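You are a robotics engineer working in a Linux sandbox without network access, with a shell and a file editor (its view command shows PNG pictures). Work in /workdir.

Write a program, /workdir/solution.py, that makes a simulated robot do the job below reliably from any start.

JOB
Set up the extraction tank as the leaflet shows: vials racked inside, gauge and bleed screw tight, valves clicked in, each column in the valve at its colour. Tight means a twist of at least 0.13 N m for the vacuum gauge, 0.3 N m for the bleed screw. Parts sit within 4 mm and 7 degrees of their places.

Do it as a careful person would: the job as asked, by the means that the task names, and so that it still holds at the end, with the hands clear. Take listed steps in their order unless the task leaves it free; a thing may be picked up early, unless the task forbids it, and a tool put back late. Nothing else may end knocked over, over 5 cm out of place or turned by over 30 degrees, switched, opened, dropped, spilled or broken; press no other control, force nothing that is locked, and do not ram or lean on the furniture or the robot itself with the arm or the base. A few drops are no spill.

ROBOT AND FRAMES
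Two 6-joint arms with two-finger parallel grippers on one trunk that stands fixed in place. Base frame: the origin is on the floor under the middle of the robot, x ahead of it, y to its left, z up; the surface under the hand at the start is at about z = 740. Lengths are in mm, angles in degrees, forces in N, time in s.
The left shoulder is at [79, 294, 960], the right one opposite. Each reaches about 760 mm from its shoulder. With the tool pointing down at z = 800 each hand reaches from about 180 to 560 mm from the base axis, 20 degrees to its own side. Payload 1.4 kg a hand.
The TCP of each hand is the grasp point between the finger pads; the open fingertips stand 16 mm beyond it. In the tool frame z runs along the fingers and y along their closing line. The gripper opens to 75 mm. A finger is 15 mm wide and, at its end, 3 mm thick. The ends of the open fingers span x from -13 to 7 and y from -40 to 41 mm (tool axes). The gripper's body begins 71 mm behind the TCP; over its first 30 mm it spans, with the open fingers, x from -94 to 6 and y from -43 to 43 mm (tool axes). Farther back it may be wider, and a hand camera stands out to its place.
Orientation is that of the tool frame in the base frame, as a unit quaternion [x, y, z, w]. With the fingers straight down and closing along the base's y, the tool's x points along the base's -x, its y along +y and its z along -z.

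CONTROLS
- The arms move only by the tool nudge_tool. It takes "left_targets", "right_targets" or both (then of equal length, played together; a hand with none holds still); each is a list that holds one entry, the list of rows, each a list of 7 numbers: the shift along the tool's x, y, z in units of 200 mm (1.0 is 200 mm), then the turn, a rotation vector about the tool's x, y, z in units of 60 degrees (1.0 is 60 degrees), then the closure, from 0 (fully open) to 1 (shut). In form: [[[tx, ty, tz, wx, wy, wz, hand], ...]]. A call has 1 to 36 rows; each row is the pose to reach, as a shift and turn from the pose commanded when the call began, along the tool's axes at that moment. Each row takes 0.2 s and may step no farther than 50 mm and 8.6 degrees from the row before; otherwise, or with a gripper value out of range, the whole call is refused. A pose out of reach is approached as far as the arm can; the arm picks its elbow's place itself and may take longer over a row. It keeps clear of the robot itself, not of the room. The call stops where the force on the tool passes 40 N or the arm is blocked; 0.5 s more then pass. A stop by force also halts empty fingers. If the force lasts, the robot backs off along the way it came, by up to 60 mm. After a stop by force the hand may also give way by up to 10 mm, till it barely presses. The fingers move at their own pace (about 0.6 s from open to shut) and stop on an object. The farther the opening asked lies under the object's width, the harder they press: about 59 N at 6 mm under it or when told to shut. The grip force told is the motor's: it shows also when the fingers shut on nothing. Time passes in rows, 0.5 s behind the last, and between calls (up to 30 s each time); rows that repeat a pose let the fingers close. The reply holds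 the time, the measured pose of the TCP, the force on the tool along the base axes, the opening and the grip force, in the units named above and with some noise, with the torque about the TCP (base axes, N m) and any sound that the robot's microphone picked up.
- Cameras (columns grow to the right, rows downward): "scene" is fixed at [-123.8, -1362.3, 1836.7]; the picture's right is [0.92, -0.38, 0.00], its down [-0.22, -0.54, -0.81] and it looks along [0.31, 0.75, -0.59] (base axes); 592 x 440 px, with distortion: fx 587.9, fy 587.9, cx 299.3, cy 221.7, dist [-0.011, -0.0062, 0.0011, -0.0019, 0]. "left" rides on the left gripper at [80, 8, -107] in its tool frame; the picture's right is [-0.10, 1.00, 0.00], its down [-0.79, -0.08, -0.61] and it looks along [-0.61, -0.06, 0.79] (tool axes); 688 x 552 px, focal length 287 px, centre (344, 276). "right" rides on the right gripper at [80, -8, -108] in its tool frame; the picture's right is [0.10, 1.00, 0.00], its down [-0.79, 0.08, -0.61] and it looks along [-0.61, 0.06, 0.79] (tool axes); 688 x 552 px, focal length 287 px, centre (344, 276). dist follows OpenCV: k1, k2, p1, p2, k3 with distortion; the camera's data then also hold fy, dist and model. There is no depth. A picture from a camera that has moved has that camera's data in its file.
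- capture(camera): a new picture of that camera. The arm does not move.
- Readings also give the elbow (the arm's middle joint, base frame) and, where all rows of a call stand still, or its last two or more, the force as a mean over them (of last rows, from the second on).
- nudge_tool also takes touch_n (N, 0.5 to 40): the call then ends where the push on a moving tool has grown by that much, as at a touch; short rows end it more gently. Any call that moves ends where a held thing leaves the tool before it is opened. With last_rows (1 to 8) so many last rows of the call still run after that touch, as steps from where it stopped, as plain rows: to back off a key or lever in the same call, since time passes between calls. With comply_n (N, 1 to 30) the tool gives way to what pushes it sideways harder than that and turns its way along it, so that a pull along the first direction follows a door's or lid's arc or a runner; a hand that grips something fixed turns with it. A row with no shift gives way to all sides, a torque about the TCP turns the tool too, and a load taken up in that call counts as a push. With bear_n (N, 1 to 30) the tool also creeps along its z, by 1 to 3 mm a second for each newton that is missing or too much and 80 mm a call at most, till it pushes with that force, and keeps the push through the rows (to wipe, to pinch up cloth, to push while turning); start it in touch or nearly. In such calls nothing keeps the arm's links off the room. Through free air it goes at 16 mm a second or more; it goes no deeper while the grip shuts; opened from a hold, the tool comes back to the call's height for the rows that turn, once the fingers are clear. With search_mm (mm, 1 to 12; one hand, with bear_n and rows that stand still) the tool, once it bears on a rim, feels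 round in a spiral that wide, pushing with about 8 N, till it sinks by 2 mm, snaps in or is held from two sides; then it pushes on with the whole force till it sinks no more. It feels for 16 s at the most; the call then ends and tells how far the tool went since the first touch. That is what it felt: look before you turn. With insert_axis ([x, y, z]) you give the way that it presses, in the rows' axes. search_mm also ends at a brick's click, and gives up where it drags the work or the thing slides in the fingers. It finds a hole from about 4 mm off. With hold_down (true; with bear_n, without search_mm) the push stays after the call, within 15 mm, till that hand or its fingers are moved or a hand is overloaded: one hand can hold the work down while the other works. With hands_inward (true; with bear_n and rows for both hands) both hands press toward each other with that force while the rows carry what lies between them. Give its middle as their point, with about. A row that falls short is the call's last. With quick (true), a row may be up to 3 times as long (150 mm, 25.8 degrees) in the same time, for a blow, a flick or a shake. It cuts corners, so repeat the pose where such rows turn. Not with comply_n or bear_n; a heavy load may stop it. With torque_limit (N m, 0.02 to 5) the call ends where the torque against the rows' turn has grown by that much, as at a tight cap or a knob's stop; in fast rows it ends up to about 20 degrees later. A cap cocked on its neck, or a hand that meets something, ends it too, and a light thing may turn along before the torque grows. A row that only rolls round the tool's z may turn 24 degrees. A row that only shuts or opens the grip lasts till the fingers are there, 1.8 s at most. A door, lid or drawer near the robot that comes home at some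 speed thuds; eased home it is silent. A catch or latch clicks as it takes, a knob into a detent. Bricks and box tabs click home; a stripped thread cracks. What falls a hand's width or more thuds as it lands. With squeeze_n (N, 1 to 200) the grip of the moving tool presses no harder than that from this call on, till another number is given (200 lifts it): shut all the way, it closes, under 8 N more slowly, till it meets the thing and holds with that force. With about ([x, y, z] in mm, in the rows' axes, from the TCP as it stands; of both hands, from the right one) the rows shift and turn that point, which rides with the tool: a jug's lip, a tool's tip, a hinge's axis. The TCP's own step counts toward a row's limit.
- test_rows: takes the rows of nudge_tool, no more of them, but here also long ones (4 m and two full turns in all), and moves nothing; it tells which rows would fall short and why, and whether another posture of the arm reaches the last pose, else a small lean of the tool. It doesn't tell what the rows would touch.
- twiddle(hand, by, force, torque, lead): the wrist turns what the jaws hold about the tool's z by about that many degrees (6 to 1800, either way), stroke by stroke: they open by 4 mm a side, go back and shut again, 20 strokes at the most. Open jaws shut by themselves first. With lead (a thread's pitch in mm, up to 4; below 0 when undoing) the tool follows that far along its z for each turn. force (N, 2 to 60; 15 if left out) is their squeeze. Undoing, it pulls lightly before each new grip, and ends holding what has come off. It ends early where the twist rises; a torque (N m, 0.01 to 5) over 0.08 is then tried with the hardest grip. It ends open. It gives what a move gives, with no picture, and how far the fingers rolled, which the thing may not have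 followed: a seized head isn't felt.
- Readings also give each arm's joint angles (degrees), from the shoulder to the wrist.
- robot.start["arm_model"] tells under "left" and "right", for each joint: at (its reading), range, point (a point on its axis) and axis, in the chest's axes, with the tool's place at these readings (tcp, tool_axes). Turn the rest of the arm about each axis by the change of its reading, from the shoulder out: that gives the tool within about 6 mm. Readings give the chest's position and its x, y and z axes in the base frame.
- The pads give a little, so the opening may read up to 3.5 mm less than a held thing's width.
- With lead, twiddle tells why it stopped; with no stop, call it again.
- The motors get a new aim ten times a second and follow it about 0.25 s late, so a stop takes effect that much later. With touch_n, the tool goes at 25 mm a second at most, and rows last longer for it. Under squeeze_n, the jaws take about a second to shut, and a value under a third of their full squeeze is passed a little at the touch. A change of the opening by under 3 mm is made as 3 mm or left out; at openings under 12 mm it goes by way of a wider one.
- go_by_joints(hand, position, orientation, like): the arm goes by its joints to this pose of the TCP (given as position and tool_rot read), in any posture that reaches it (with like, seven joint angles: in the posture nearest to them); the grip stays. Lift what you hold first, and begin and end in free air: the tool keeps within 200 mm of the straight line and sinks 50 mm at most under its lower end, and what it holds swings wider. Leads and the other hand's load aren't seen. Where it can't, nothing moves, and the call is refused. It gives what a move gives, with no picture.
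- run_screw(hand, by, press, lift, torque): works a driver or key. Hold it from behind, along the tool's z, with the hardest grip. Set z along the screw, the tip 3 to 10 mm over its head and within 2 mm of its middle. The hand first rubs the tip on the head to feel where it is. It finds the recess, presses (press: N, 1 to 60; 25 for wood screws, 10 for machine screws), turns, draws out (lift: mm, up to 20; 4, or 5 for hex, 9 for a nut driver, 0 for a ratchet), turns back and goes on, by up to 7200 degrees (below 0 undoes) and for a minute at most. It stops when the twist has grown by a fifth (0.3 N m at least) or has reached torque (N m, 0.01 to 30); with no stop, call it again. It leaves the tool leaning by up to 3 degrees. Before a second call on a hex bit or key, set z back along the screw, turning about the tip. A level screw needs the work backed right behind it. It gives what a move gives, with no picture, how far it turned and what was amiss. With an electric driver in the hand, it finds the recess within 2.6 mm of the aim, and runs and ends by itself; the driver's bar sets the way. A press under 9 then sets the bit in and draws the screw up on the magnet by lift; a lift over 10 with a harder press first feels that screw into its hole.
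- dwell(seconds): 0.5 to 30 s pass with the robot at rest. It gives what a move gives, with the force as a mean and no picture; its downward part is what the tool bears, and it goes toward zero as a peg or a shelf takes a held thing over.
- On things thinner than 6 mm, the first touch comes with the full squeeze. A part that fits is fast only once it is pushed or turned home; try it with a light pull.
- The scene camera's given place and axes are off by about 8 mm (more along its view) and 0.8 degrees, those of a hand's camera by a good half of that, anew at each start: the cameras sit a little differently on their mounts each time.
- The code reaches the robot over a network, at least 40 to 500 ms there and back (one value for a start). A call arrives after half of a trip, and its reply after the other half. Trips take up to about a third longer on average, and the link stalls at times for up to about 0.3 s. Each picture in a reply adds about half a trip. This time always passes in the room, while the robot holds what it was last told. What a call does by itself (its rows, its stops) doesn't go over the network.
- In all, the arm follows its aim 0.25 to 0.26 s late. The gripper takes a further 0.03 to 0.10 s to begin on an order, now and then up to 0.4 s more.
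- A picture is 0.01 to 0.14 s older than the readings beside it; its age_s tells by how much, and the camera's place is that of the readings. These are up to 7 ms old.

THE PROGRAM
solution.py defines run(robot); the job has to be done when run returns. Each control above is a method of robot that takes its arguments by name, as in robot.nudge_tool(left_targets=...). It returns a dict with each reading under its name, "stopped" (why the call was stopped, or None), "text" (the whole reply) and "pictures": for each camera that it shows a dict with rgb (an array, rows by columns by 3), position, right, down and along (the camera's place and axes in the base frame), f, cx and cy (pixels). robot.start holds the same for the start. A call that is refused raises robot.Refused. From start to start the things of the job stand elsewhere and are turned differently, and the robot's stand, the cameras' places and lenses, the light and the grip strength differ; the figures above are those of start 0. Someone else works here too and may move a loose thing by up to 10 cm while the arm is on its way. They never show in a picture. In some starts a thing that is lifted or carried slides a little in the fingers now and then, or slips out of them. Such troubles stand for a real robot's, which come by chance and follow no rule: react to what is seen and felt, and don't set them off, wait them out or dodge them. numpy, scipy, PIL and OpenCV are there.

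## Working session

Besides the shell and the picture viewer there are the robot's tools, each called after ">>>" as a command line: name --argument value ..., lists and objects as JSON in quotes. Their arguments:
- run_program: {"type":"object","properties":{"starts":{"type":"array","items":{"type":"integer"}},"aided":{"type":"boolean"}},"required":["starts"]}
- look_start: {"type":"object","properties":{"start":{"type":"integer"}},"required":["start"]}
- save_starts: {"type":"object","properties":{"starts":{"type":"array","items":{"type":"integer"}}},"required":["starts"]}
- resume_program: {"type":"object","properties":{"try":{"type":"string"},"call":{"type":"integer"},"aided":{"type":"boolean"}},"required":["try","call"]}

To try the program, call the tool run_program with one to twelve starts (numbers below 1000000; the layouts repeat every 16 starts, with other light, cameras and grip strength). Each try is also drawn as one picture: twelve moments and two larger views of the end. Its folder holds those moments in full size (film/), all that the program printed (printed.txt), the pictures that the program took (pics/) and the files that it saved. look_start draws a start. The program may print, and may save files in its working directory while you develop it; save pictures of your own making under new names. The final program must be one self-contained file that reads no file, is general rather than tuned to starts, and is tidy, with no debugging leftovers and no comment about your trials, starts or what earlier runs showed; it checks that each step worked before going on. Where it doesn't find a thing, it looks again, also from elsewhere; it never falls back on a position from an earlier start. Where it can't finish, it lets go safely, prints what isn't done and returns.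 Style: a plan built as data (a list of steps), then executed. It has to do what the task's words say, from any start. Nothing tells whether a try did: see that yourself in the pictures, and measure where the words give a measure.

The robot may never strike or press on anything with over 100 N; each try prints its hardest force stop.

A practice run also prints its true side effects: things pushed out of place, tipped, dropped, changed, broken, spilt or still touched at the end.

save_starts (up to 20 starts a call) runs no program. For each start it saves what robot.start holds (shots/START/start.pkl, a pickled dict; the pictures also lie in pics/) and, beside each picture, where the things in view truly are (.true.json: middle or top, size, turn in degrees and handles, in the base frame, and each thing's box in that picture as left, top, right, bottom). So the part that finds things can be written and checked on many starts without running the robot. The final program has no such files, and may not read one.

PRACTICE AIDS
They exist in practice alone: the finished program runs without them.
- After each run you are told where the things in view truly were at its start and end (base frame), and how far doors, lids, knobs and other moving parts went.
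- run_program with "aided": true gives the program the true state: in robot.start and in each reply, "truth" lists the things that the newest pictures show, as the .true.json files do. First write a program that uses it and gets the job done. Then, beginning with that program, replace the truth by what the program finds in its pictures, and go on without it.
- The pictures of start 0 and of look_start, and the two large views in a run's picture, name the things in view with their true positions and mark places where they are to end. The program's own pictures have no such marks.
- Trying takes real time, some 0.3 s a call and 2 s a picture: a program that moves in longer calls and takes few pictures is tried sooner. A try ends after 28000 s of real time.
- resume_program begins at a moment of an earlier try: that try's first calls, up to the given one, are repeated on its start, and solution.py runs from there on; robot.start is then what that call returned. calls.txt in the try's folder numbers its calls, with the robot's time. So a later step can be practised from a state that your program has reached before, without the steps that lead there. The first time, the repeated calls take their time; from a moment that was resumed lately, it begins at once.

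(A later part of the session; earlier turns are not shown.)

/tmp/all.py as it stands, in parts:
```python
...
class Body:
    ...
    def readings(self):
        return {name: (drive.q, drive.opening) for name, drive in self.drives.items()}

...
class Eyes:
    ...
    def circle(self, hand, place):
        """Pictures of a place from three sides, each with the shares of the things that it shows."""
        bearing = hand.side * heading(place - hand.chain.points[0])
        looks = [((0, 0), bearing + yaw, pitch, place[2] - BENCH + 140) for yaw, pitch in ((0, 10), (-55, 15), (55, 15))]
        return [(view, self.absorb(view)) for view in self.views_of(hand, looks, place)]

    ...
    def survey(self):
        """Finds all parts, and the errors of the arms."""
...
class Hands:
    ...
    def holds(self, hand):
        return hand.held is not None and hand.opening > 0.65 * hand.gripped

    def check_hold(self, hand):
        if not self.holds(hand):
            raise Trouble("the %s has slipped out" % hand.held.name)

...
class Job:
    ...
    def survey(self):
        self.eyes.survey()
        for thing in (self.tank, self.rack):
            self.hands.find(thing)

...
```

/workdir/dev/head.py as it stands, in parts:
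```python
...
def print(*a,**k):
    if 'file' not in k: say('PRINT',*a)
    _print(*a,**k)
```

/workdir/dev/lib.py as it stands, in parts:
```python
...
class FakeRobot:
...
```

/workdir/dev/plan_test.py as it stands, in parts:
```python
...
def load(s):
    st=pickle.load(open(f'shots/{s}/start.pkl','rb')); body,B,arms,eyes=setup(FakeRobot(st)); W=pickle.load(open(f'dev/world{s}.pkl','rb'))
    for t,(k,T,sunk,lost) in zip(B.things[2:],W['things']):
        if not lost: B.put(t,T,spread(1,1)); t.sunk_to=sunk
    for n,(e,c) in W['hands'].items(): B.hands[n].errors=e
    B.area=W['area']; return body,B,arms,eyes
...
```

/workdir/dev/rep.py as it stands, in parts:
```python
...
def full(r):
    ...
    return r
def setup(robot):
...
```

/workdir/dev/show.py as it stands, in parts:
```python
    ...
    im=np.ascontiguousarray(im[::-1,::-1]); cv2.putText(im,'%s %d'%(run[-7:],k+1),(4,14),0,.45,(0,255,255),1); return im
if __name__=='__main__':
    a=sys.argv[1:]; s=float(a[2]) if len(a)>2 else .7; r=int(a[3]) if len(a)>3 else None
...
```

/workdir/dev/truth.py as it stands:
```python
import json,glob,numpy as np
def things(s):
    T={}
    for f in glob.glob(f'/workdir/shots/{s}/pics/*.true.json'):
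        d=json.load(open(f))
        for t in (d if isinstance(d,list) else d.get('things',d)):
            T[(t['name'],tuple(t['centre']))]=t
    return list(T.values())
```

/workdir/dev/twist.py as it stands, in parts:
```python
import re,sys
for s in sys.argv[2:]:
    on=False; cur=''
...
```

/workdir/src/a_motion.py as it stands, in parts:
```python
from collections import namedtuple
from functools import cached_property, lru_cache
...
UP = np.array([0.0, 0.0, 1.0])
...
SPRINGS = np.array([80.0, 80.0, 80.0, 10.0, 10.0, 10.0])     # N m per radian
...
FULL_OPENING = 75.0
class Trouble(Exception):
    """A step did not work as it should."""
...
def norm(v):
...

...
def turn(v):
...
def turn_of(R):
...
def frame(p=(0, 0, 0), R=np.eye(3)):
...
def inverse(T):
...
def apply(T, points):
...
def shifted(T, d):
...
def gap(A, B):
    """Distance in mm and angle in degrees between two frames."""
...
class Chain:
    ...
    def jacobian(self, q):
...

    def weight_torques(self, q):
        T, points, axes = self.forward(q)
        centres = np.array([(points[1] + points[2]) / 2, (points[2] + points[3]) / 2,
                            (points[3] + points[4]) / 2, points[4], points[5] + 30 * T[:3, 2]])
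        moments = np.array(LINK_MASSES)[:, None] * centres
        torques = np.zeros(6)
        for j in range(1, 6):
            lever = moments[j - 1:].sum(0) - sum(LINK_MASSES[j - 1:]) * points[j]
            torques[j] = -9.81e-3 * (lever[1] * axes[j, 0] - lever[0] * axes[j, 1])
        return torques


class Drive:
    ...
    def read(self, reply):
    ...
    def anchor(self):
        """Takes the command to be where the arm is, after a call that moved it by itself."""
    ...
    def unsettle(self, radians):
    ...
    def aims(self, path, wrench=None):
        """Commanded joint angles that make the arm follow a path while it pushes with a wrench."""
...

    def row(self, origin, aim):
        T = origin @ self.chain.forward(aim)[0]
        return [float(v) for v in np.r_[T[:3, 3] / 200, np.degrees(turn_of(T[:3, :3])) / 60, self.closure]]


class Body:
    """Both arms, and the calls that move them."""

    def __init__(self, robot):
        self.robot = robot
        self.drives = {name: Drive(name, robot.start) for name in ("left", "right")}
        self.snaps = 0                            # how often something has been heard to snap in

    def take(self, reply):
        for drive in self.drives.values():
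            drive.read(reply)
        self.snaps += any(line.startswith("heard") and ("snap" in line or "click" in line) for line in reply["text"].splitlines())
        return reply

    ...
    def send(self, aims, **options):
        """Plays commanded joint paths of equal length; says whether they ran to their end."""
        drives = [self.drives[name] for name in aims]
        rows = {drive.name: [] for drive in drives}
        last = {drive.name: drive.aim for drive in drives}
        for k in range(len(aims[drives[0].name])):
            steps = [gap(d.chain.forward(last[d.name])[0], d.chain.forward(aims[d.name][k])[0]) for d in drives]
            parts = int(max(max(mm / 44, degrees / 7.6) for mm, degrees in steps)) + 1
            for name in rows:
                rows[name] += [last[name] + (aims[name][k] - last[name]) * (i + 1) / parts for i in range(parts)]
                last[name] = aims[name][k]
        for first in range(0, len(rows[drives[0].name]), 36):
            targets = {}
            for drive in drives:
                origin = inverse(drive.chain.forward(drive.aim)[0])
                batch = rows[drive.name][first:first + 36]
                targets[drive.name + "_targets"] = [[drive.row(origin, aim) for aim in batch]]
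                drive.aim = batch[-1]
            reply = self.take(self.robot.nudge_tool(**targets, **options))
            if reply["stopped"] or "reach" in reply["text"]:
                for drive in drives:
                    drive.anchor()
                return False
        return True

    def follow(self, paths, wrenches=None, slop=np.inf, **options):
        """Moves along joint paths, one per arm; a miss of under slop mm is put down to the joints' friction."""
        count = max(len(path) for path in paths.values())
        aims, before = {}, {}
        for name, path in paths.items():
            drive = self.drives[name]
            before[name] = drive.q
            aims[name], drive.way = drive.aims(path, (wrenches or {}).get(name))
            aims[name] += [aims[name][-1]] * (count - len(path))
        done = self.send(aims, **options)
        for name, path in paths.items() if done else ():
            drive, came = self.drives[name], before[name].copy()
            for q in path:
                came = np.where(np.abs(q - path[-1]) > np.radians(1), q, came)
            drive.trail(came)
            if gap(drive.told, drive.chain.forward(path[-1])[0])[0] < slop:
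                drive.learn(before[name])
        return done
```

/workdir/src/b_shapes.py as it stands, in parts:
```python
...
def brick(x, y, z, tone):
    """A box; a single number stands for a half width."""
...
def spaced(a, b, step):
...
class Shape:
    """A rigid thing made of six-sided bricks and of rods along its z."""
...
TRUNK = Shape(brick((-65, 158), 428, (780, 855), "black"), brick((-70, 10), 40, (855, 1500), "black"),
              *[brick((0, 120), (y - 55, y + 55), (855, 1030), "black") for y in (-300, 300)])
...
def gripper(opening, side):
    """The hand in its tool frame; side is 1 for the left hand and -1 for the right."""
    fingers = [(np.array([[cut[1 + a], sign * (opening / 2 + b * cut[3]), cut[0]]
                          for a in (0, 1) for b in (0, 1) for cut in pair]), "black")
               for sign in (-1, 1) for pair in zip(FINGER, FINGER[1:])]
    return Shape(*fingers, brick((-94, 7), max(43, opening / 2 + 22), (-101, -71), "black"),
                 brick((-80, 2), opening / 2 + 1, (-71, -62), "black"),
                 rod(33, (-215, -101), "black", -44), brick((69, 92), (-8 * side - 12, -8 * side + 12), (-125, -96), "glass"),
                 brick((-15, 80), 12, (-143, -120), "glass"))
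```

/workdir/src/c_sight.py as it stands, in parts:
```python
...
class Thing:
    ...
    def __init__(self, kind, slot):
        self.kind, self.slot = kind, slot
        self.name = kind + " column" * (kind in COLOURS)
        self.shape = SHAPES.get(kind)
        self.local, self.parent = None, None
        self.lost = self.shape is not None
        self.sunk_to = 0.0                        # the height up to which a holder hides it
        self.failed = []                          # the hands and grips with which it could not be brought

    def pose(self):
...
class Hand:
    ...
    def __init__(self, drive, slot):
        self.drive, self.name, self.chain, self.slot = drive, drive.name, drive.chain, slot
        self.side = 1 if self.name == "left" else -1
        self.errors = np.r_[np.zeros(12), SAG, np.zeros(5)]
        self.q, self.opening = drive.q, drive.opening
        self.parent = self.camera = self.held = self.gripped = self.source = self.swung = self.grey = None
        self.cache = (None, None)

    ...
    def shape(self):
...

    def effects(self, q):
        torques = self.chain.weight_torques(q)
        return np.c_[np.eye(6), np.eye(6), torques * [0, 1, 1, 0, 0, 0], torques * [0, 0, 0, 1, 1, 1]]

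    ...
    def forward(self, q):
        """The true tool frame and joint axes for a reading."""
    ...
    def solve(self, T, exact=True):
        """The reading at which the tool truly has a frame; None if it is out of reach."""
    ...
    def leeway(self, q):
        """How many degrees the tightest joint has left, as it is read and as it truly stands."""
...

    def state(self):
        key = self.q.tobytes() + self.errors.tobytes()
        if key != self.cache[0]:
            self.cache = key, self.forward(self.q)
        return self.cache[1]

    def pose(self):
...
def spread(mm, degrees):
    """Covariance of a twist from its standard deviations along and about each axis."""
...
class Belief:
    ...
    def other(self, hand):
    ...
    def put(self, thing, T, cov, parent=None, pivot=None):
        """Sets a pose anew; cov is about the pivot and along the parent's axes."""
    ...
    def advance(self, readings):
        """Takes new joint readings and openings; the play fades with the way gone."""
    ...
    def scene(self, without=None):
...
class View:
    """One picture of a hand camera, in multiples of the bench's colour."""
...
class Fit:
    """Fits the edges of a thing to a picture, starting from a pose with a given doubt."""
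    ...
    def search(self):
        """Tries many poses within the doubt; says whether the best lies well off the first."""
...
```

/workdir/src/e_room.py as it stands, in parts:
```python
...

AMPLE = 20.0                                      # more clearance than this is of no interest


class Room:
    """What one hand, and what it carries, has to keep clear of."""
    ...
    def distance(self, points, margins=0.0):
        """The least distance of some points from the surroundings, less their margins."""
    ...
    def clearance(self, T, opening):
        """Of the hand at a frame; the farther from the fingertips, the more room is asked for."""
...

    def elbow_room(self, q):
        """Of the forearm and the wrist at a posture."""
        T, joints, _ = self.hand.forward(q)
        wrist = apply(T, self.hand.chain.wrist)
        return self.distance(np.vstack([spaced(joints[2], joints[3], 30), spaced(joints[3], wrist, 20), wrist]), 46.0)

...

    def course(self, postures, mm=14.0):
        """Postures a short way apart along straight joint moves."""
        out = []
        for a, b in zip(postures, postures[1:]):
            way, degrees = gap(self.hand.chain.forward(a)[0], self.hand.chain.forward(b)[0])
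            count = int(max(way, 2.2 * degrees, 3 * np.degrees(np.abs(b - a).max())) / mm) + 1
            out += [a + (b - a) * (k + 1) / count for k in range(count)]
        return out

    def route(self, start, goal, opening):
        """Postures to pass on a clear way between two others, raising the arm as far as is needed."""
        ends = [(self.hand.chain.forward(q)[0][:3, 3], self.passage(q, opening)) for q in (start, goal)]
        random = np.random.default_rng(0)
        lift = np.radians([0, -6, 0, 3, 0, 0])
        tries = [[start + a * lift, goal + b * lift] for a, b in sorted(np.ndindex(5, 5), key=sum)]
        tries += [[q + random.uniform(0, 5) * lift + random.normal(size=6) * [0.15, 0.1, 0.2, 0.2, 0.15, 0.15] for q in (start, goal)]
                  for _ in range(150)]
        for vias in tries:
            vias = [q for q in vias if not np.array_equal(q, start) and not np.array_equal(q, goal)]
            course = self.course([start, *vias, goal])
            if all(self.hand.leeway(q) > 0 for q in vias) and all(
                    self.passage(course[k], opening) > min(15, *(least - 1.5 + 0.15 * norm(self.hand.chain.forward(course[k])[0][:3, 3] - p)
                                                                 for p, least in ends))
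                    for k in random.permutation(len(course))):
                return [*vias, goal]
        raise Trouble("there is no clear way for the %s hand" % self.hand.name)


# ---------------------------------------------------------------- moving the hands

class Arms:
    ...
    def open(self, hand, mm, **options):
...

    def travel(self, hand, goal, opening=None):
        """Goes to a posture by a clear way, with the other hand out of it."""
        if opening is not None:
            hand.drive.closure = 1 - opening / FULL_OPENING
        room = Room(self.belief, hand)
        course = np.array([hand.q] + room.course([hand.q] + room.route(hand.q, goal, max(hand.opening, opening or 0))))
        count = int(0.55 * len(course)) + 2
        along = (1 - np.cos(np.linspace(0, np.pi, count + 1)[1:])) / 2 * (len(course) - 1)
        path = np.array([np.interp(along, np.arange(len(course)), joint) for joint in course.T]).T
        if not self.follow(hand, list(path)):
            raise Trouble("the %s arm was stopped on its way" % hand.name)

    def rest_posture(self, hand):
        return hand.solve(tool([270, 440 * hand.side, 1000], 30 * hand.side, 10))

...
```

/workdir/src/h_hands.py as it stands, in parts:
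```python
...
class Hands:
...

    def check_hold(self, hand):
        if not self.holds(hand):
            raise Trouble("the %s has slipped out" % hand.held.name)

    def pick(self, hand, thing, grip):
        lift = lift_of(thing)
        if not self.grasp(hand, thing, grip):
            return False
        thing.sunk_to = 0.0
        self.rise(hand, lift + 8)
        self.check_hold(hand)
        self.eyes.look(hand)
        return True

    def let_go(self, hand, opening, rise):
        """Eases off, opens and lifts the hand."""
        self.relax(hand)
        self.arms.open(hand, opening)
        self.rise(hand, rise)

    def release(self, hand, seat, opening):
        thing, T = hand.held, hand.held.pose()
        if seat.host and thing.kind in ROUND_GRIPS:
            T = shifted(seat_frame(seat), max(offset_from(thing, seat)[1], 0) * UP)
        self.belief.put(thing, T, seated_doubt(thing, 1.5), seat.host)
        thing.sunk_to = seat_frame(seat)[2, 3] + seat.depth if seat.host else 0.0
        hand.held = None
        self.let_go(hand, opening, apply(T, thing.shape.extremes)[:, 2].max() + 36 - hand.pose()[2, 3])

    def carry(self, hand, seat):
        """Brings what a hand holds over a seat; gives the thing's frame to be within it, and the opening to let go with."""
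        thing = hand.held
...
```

```bash
cd /workdir; cp -r src src_v10; python3 - <<'E'
import re
def sub(f,a,b):
    s=open(f).read(); assert s.count(a)==1,(f,a,s.count(a)); open(f,'w').write(s.replace(a,b))
f='src/a_motion.py'
sub(f,'from collections import namedtuple','import re\nfrom collections import namedtuple')
s=open(f).read()
a=s.index('        for first in range(0, len(rows[drives[0].name]), 36):'); b=s.index('    def follow(self, paths')
s=s[:a]+'''        while rows[drives[0].name]:
            count = min(drive.batch(rows[drive.name]) for drive in drives)
            targets = {drive.name + "_targets": [drive.rows(rows[drive.name][:count])] for drive in drives}
            reply = self.take(self.robot.nudge_tool(**targets, **options))
            short = re.search(r"out of reach.*?row (\\d+)", reply["text"])
            for drive in drives:
                drive.aim = rows[drive.name][(int(short[1]) if short else count) - 1]
                del rows[drive.name][:count]
                if reply["stopped"]:
                    drive.anchor()
                elif short:
                    drive.unsettle(0.01)
            if reply["stopped"] or short:
                return False
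        return True

'''+s[b:]
a=s.index('    def row(self, origin, aim):'); b=s.index('class Body:')
s=s[:a]+'''    def batch(self, aims):
        """How many of some commanded postures fit into one call, whose turn has to stay under half a circle."""
        origin = self.chain.forward(self.aim)[0]
        return next((k for k, aim in enumerate(aims[:36]) if gap(origin, self.chain.forward(aim)[0])[1] > 150), len(aims[:36]))

    def rows(self, aims):
        origin = inverse(self.chain.forward(self.aim)[0])
        frames = [origin @ self.chain.forward(aim)[0] for aim in aims]
        return [[float(v) for v in np.r_[T[:3, 3] / 200, np.degrees(turn_of(T[:3, :3])) / 60, self.closure]] for T in frames]


'''+s[b:]
open(f,'w').write(s)
sub(f,'''        self.snaps = 0                            # how often something has been heard to snap in
''','''        self.snaps = 0                            # how often something has been heard to snap in
        self.stop = ""                            # why the last call was stopped
''')
sub(f,'''        self.snaps += any(''','''        self.stop = reply["stopped"] or ""
        self.snaps += any(''')
sub(f,'''    def weight_torques(self, q):''','''    def strength(self, q):
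        """How many newtons the arm can bear down with before a joint yields too far."""
        return float((0.19 * SPRINGS / np.maximum(1e-3 * np.abs(self.jacobian(q)[2]), 1e-6)).min())

    def weight_torques(self, q):''')
f='src/b_shapes.py'
sub(f,'''    return Shape(*fingers, brick((-94, 7)''','''    camera = apply(frame([80, 8 * side, -107.5], turn([0, np.radians(-37.7), 0])), brick((-42, 8), 15, (-27, 3), "glass")[0])
    return Shape(*fingers, brick((-94, 7)''')
sub(f,'''brick((69, 92), (-8 * side - 12, -8 * side + 12), (-125, -96), "glass"),
                 brick((-15, 80), 12, (-143, -120), "glass"))''','''(camera, "glass"), brick((-15, 70), 12, (-143, -120), "glass"))''')
f='src/c_sight.py'
sub(f,'''        self.failed = []                          # the hands and grips with which it could not be brought
''','''        self.failed = []                          # the hands and grips that have not worked on it
        self.goal = None                          # the seat that it is bound for
        self.fast = False                         # whether a catch or a thread holds it there
''')
sub(f,'self.source = self.swung = self.grey','self.source = self.grey')
sub(f,'''    def state(self):''','''    def trunk_room(self, q, opening=40):
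        """How far the hand keeps from the robot's body, both truly and as the robot reckons."""
        corners = gripper(round(opening), self.side).extremes
        return TRUNK.distance(np.vstack([apply(T, corners) for T in (self.forward(q)[0], self.chain.forward(q)[0])])).min()

    def state(self):''')
f='src/e_room.py'
s=open(f).read()
a=s.index('    def elbow_room(self, q):'); b=s.index('    def course(self')
s=s[:a]+'''    def arm_room(self, q, opening):
        """Of the forearm and the wrist at a posture, and of the hand from the robot's body."""
        T, joints, _ = self.hand.forward(q)
        wrist = apply(T, self.hand.chain.wrist)
        links = np.vstack([spaced(joints[2], joints[3], 30), spaced(joints[3], wrist, 20), wrist])
        return min(self.distance(links, 46.0), self.hand.trunk_room(q, opening) - 11)

    def passage(self, q, opening):
        """Of the hand, its forearm and its load at a posture."""
        T = self.hand.forward(q)[0]
        least = min(self.clearance(T, opening), self.arm_room(q, opening))
        held = self.hand.held
        return least if held is None else min(least, self.distance(apply(T @ held.local, held.shape.cloud)))

'''+s[b:]
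a=s.index('    def route(self, start'); b=s.index('# ---------------------------------------------------------------- moving the hands')
s=s[:a]+'''    def route(self, start, goal, opening, least_lift=0):
        """Postures to pass on a clear way between two others: with the arm raised as far as is needed, or else by a detour."""
        hand, random = self.hand, np.random.default_rng(least_lift)
        ends = [(hand.chain.forward(q)[0][:3, 3], self.passage(q, opening)) for q in (start, goal)]

        def is_clear(postures, wanted):
            course = self.course(postures)
            return all(hand.leeway(q) > 0 for q in postures if q is not start and q is not goal) and all(
                self.passage(q, opening) > min(wanted, *(least - 1.5 + wanted / 100 * norm(hand.chain.forward(q)[0][:3, 3] - p)
                                                         for p, least in ends))
                for q in (course[k] for k in random.permutation(len(course))))

        for lifts in sorted(product(range(least_lift, 5), repeat=2), key=sum):
            vias = [q + lift * LIFT for q, lift in zip((start, goal), lifts) if lift]
            if is_clear([start, *vias, goal], 15):
                return [*vias, goal]
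        trees = [[start]], [[goal]]
        for k in range(1500):
            wanted, tree, facing = max(15 - k / 50, 4), trees[k % 2], trees[1 - k % 2]
            branch = tree[random.integers(len(tree)) if k % 4 < 2 else 0]
            q = branch[-1] + random.uniform(0.1, 1.2) * (random.uniform(0, 4) * LIFT + random.normal(size=6) * ROAM)
            if is_clear([branch[-1], q], wanted):
                tree.append(branch + [q])
                nearest = min(facing, key=lambda other: norm(other[-1] - q) + 0.2 * len(other))
                if is_clear([q, nearest[-1]], wanted):
                    return (tree[-1] + nearest[::-1])[::1 - 2 * (k % 2)][1:]
        raise Trouble("there is no clear way for the %s hand" % hand.name)


'''+s[b:]
a=s.index('    def travel(self'); b=s.index('    def rest_posture')
s=s[:a]+'''    def check_hold(self, hand):
        if hand.held is not None and not hand.holds():
            raise Trouble("the %s has slipped out" % hand.held.name)

    def travel(self, hand, goal, opening=None):
        """Goes to a posture by a clear way; by a higher one if it is stopped."""
        if opening is not None:
            hand.drive.closure = 1 - opening / FULL_OPENING
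        for least_lift in range(3):
            room = Room(self.belief, hand)
            course = np.array([hand.q] + room.course([hand.q] + room.route(hand.q, goal, max(hand.opening, opening or 0), least_lift)))
            count = int(0.55 * len(course)) + 2
            along = (1 - np.cos(np.linspace(0, np.pi, count + 1)[1:])) / 2 * (len(course) - 1)
            done = self.follow(hand, list(np.array([np.interp(along, np.arange(len(course)), joint) for joint in course.T]).T))
            self.check_hold(hand)
            if done:
                return
        raise Trouble("the %s arm was stopped on its way" % hand.name)

    def rise(self, hand, mm):
        """Lifts a hand straight up, as far as it gets."""
        start = hand.pose()
        path = [hand.solve(shifted(start, z * UP)) for z in np.linspace(0, mm, int(abs(mm) / 9) + 2)[1:]]
        path = [q for q in path if q is not None]
        if path:
            self.follow(hand, path)

    def relax(self, hand):
        self.follow(hand, [hand.q] * 2, slop=0)

'''+s[b:]
s=s.replace('''AMPLE = 20.0                                      # more clearance than this is of no interest
''','''AMPLE = 20.0                                      # more clearance than this is of no interest
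LIFT = np.radians([0, -6, 0, 3, 0, 0])            # a change of posture that raises the hand
ROAM = np.radians([9, 6, 12, 14, 12, 18])         # how far a detour strays at each bend
''')
open(f,'w').write(s)
sub('src/c_sight.py','''    def effects(self, q):''','''    def holds(self):
        return self.held is not None and self.opening > 0.65 * self.gripped

    def effects(self, q):''')
E
python3 - <<'E'
exec(open('/workdir/dev/lib.py').read())
g=gripper(40,1); print(g.corners[-2].round())
E
```

```text
[[  63.   -7. -155.]
 [  45.   -7. -131.]
 [  63.   23. -155.]
 [  45.   23. -131.]
 [ 103.   -7. -124.]
 [  84.   -7. -100.]
 [ 103.   23. -124.]
 [  84.   23. -100.]]
```

```bash
cd /workdir; export OPENBLAS_NUM_THREADS=1; cat dev/rep.py | head -52; cat > /tmp/r.py <<'E'
import pickle,numpy as np
for s in (0,7,12):
    L=pickle.load(open(f'runs/010_start{s}/looks.pkl','rb'))
    print(s,[(l['call'],round(r,2)) for l in L for k,T,r in l['things'] if k=='rack' and r is not None][:30])
E
python3 /tmp/r.py; grep -h "brought vial" runs/010_start*/log.txt | grep -o "\[.*\]" | tr -d '[]' | awk '{printf "%s ",$3}'; grep -n "STEP" runs/010_start7/log.txt | head -9 | awk '{printf "%s %s %s; ",$2,$5,$6}'
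```

```text
from lib import *
import time
from truth import things as truth_things
class End(Exception): pass
class Replay:
    Refused=KeyError
    def __init__(s,run):
        s.start,s.calls=pickle.load(open(f'/workdir/runs/{run}/calls.pkl','rb')); s.k=0; s.npic=0
    def __getattr__(s,name):
        def call(**k):
            if s.k>=len(s.calls): raise End()
            n,k0,r=s.calls[s.k][:3]; s.k+=1
            if n!=name: raise End('diverged at %d: %s for %s'%(s.k,name,n))
            s.npic+=name=='capture'
            return full(r)
        return call
def full(r):
    if r.get('pictures'): r=dict(r); r['pictures']={n:{**p,'rgb':cv2.imdecode(p['rgb'],-1)} for n,p in r['pictures'].items()}
    return r
def setup(robot):
    body=Body(robot); B=Belief(body,robot.start['pictures']); arms=Arms(body,B); return body,B,arms,Eyes(body,B,arms)
def shots_of(run):
    "(hand, picture, readings) of every capture"
    R=Replay(run); body=Body(R); out=[]
    for c in R.calls:
        n,k,r=c[:3]
        if isinstance(r,str) or n=='test_rows': continue
        if n=='capture': out.append((k['camera'],full(r)['pictures'][k['camera']],c[3] if len(c)>3 else body.readings()))
        else: body.take(r)
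    return R.start,out
def offline_survey(run):
    start,S=shots_of(run); body,B,arms,eyes=setup(FakeRobot(start)); V=[]; left=list(S)
    def views_of(hand,looks,origin=(0,0)):
        for _ in looks:
            if not left or left[0][0]!=hand.name: return
            n,p,r=left.pop(0); V.append(View(B,hand,p,r)); V[-1].grey=hand.grey; yield V[-1]
    eyes.views_of=views_of; eyes.survey(); return B,eyes,V
def wire(view,B,things,s=2,gain=150):
    B.advance(view.readings); eye=view.hand.camera.pose()
    im=np.ascontiguousarray(cv2.resize(np.clip(view.image*gain,0,255).astype(np.uint8)[...,::-1],None,fx=s,fy=s,interpolation=cv2.INTER_CUBIC))
    for t in things:
        T=t.pose(); pts=t.shape.edges(apply(inverse(T),eye[:3,3]),3)[0]; px,l=view.project(eye,apply(T,pts))
        for p in px[(l[:,2]>30)&view.inside(px)]: cv2.circle(im,tuple(np.round(((p+.5)*s-.5)*16).astype(int)),10,(0,255,0),-1,cv2.LINE_AA,4)
    return np.ascontiguousarray(im[::-1,::-1])
def compare(B,s):
    TT=truth_things(s%16); C=np.array([t['centre'] for t in TT]); lid=B.things[2]
    W=[T for k,T in true_things(s) if k=='lid'][0]@inverse(lid.pose()); o=[]
    for t in B.things[2:]:
        if t.lost: o.append(t.kind[:3]+':LOST'); continue
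        c=apply(W,t.middle()); d=np.linalg.norm(C-c,axis=1).min()
        if d>4 and t.kind not in('strip','tray'): o.append('%s:%.1f'%(t.kind[:3],d) if d<15 else '%s(%d,%d,%d)'%(t.kind[:3],*c))
    return ' '.join(o)
0 [(29, 0.99), (34, 0.98), (41, 0.95), (43, 0.78), (48, 0.85), (55, 0.5), (77, 0.75), (82, 0.75), (84, 1.0)]
7 [(63, 0.99), (68, 0.99), (75, 0.86), (78, 0.73), (85, 0.71), (107, 0.88), (112, 0.92), (119, 0.66), (141, 0.56), (146, 0.65), (148, 0.87)]
12 [(29, 0.73), (36, 0.69), (43, 0.65), (80, 0.69), (85, 0.82), (87, 1.0)]
0.6 0.5 0.2 0. 0.1 0.2 0. 0.1 -0.1 1. 1.1 0.5 0.1 -0.1 0.6 1. 0.5 -0.1 -0.1 -0.8 0.6 0.1 0.4 0.5 1.1 -0.2 0. 1.2 1.4 0.8 0.5 0.9 0.7 0.3 0.1 1.7 2.3 1.7 1.7 1.7 2.1 1.6 1.4 1.4 0.8 -0.4 0.1 0.9 0.8 0.4 0. -0.5 0.1 -0.5 -0.5 1.3 2.1 1.3 0.8 3.1 0 ('survey',) ; 56 ('draw_tank', 470); 138 ('set_rack',) ; 159 ('draw_tank', 400); 198 ('rack_vial', 0); 229 ('rack_vial', 1); 250 ('rack_vial', 2); 271 ('rack_vial', 3); 296 ('rack_vial', 4); 
```

```bash
cd /workdir; export OPENBLAS_NUM_THREADS=1; cat > dev/refit.py <<'E'
"""refit one kind in the stored looks of a run"""
from rep import *
def looks(run,a,b):
    start,calls=pickle.load(open(f'/workdir/runs/{run}/calls.pkl','rb')); L=pickle.load(open(f'/workdir/runs/{run}/looks.pkl','rb'))
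    W=pickle.load(open(f'/workdir/runs/{run}/survey.pkl','rb')); body,B,arms,eyes=setup(FakeRobot(start))
    for n,(e,c) in W['hands'].items(): B.hands[n].errors=e; B.hands[n].camera.local=c
    L={l['call']:l for l in L}
    for k,(n,kw,r) in enumerate(calls[:b]):
        if isinstance(r,str) or n=='test_rows': continue
        if n!='capture': body.take(r); continue
        if k+1 in L and k>=a:
            l=L[k+1]; h=B.hands[kw['camera']]; B.advance(body.readings()); h.camera.local=inverse(h.pose())@l['eye']
            for t in B.things[2:]: t.lost=True
            for kind,T,_ in l['things']:
                t=next(t for t in eyes.parts[kind] if t.lost); B.put(t,T,spread(1,1))
            yield k+1,B,eyes,View(B,h,full(r)['pictures'][h.name],body.readings())
if __name__=='__main__':
  for s in (0,7,12,5):
    log=open(f'/workdir/runs/010_start{s}/log.txt').read().split('\n'); a,b=[int(l.split()[0]) for l in log if "'rack_vial', 0" in l or "STEP ('set_lid" in l][:2]; o=[]
    for k,B,eyes,v in looks(f'010_start{s}',a,b):
        t=eyes.parts['rack'][0]; f=Fit(v,t,t.pose(),spread(2,.8),B.scene(t))
        if f.amount>25: o.append('%.2f/%d(%.1f %.1f %.1f)'%(f.support,f.amount,*f.moved[:3]))
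    print(s,*o[:14])
E
cd dev && python3 refit.py
```

```text
0 0.73/143(-1.9 -1.0 0.5) 0.74/143(-1.3 -0.8 -0.3) 0.80/140(-2.1 -1.6 1.2) 0.77/173(-0.7 1.0 -0.7) 0.65/118(0.1 0.3 -0.3) 0.61/121(0.2 0.6 -0.4) 0.74/233(-0.7 0.0 0.6) 0.72/286(-0.4 -0.0 0.6) 0.57/86(0.2 0.9 -0.5) 0.59/93(-0.0 0.9 -0.6) 0.82/210(-0.7 0.1 0.4) 0.64/276(-0.2 -0.3 0.5) 0.76/32(0.3 0.1 0.1) 0.78/35(-0.1 0.1 -0.0)
7 0.73/97(1.4 1.6 0.8) 0.71/99(1.5 1.3 1.2) 0.79/109(1.4 1.9 0.2) 0.30/115(0.8 -0.5 1.5) 0.82/129(0.2 -0.5 2.0) 0.84/41(0.6 0.8 0.5) 0.83/45(1.2 1.0 -0.4) 0.85/170(0.7 0.1 1.1) 0.64/267(1.2 0.3 0.9) 0.63/202(0.7 0.9 1.0) 0.65/255(0.3 0.4 1.0) 0.62/257(0.4 0.1 1.6) 0.63/333(0.5 0.4 2.1) 0.90/109(0.3 0.3 1.4)
12 0.77/154(-1.3 -0.1 -0.0) 0.76/160(-0.4 0.1 -1.1) 0.71/169(-1.2 -0.4 0.7) 0.63/130(-0.4 1.6 -1.4) 0.65/164(0.3 1.4 -0.6) 0.65/163(0.9 1.6 -1.1) 0.76/255(-0.4 0.8 0.3) 0.67/267(0.0 0.1 0.1) 0.62/113(0.7 1.7 -1.0) 0.56/121(0.8 1.7 -1.1) 0.78/208(-0.2 0.8 0.5) 0.65/289(-0.1 0.5 0.6) 0.75/66(-1.6 0.0 2.4) 0.69/88(-1.3 0.7 0.8)
5 0.66/191(0.7 1.0 -1.7) 0.68/198(0.8 1.1 -1.9) 0.58/264(-0.5 0.9 -1.0) 0.68/263(0.2 0.5 -0.8) 0.54/152(0.8 0.8 -0.9) 0.57/158(1.1 0.9 -1.2) 0.60/256(-0.2 0.5 0.1) 0.66/290(0.0 0.0 -0.0) 0.44/116(0.5 0.4 -1.2) 0.46/124(0.8 0.5 -1.3) 0.57/227(-0.4 -0.2 0.5) 0.61/286(0.6 -0.2 0.6) 0.76/35(0.1 0.2 0.6) 0.55/44(0.3 -0.0 0.2)
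```

```bash
cd /workdir && wc -l src/*.py
```

```text
   301 src/a_motion.py
   185 src/b_shapes.py
   470 src/c_sight.py
   222 src/d_search.py
   169 src/e_room.py
   220 src/f_eyes.py
   197 src/g_grips.py
   418 src/h_hands.py
   122 src/i_job.py
  2304 total
```

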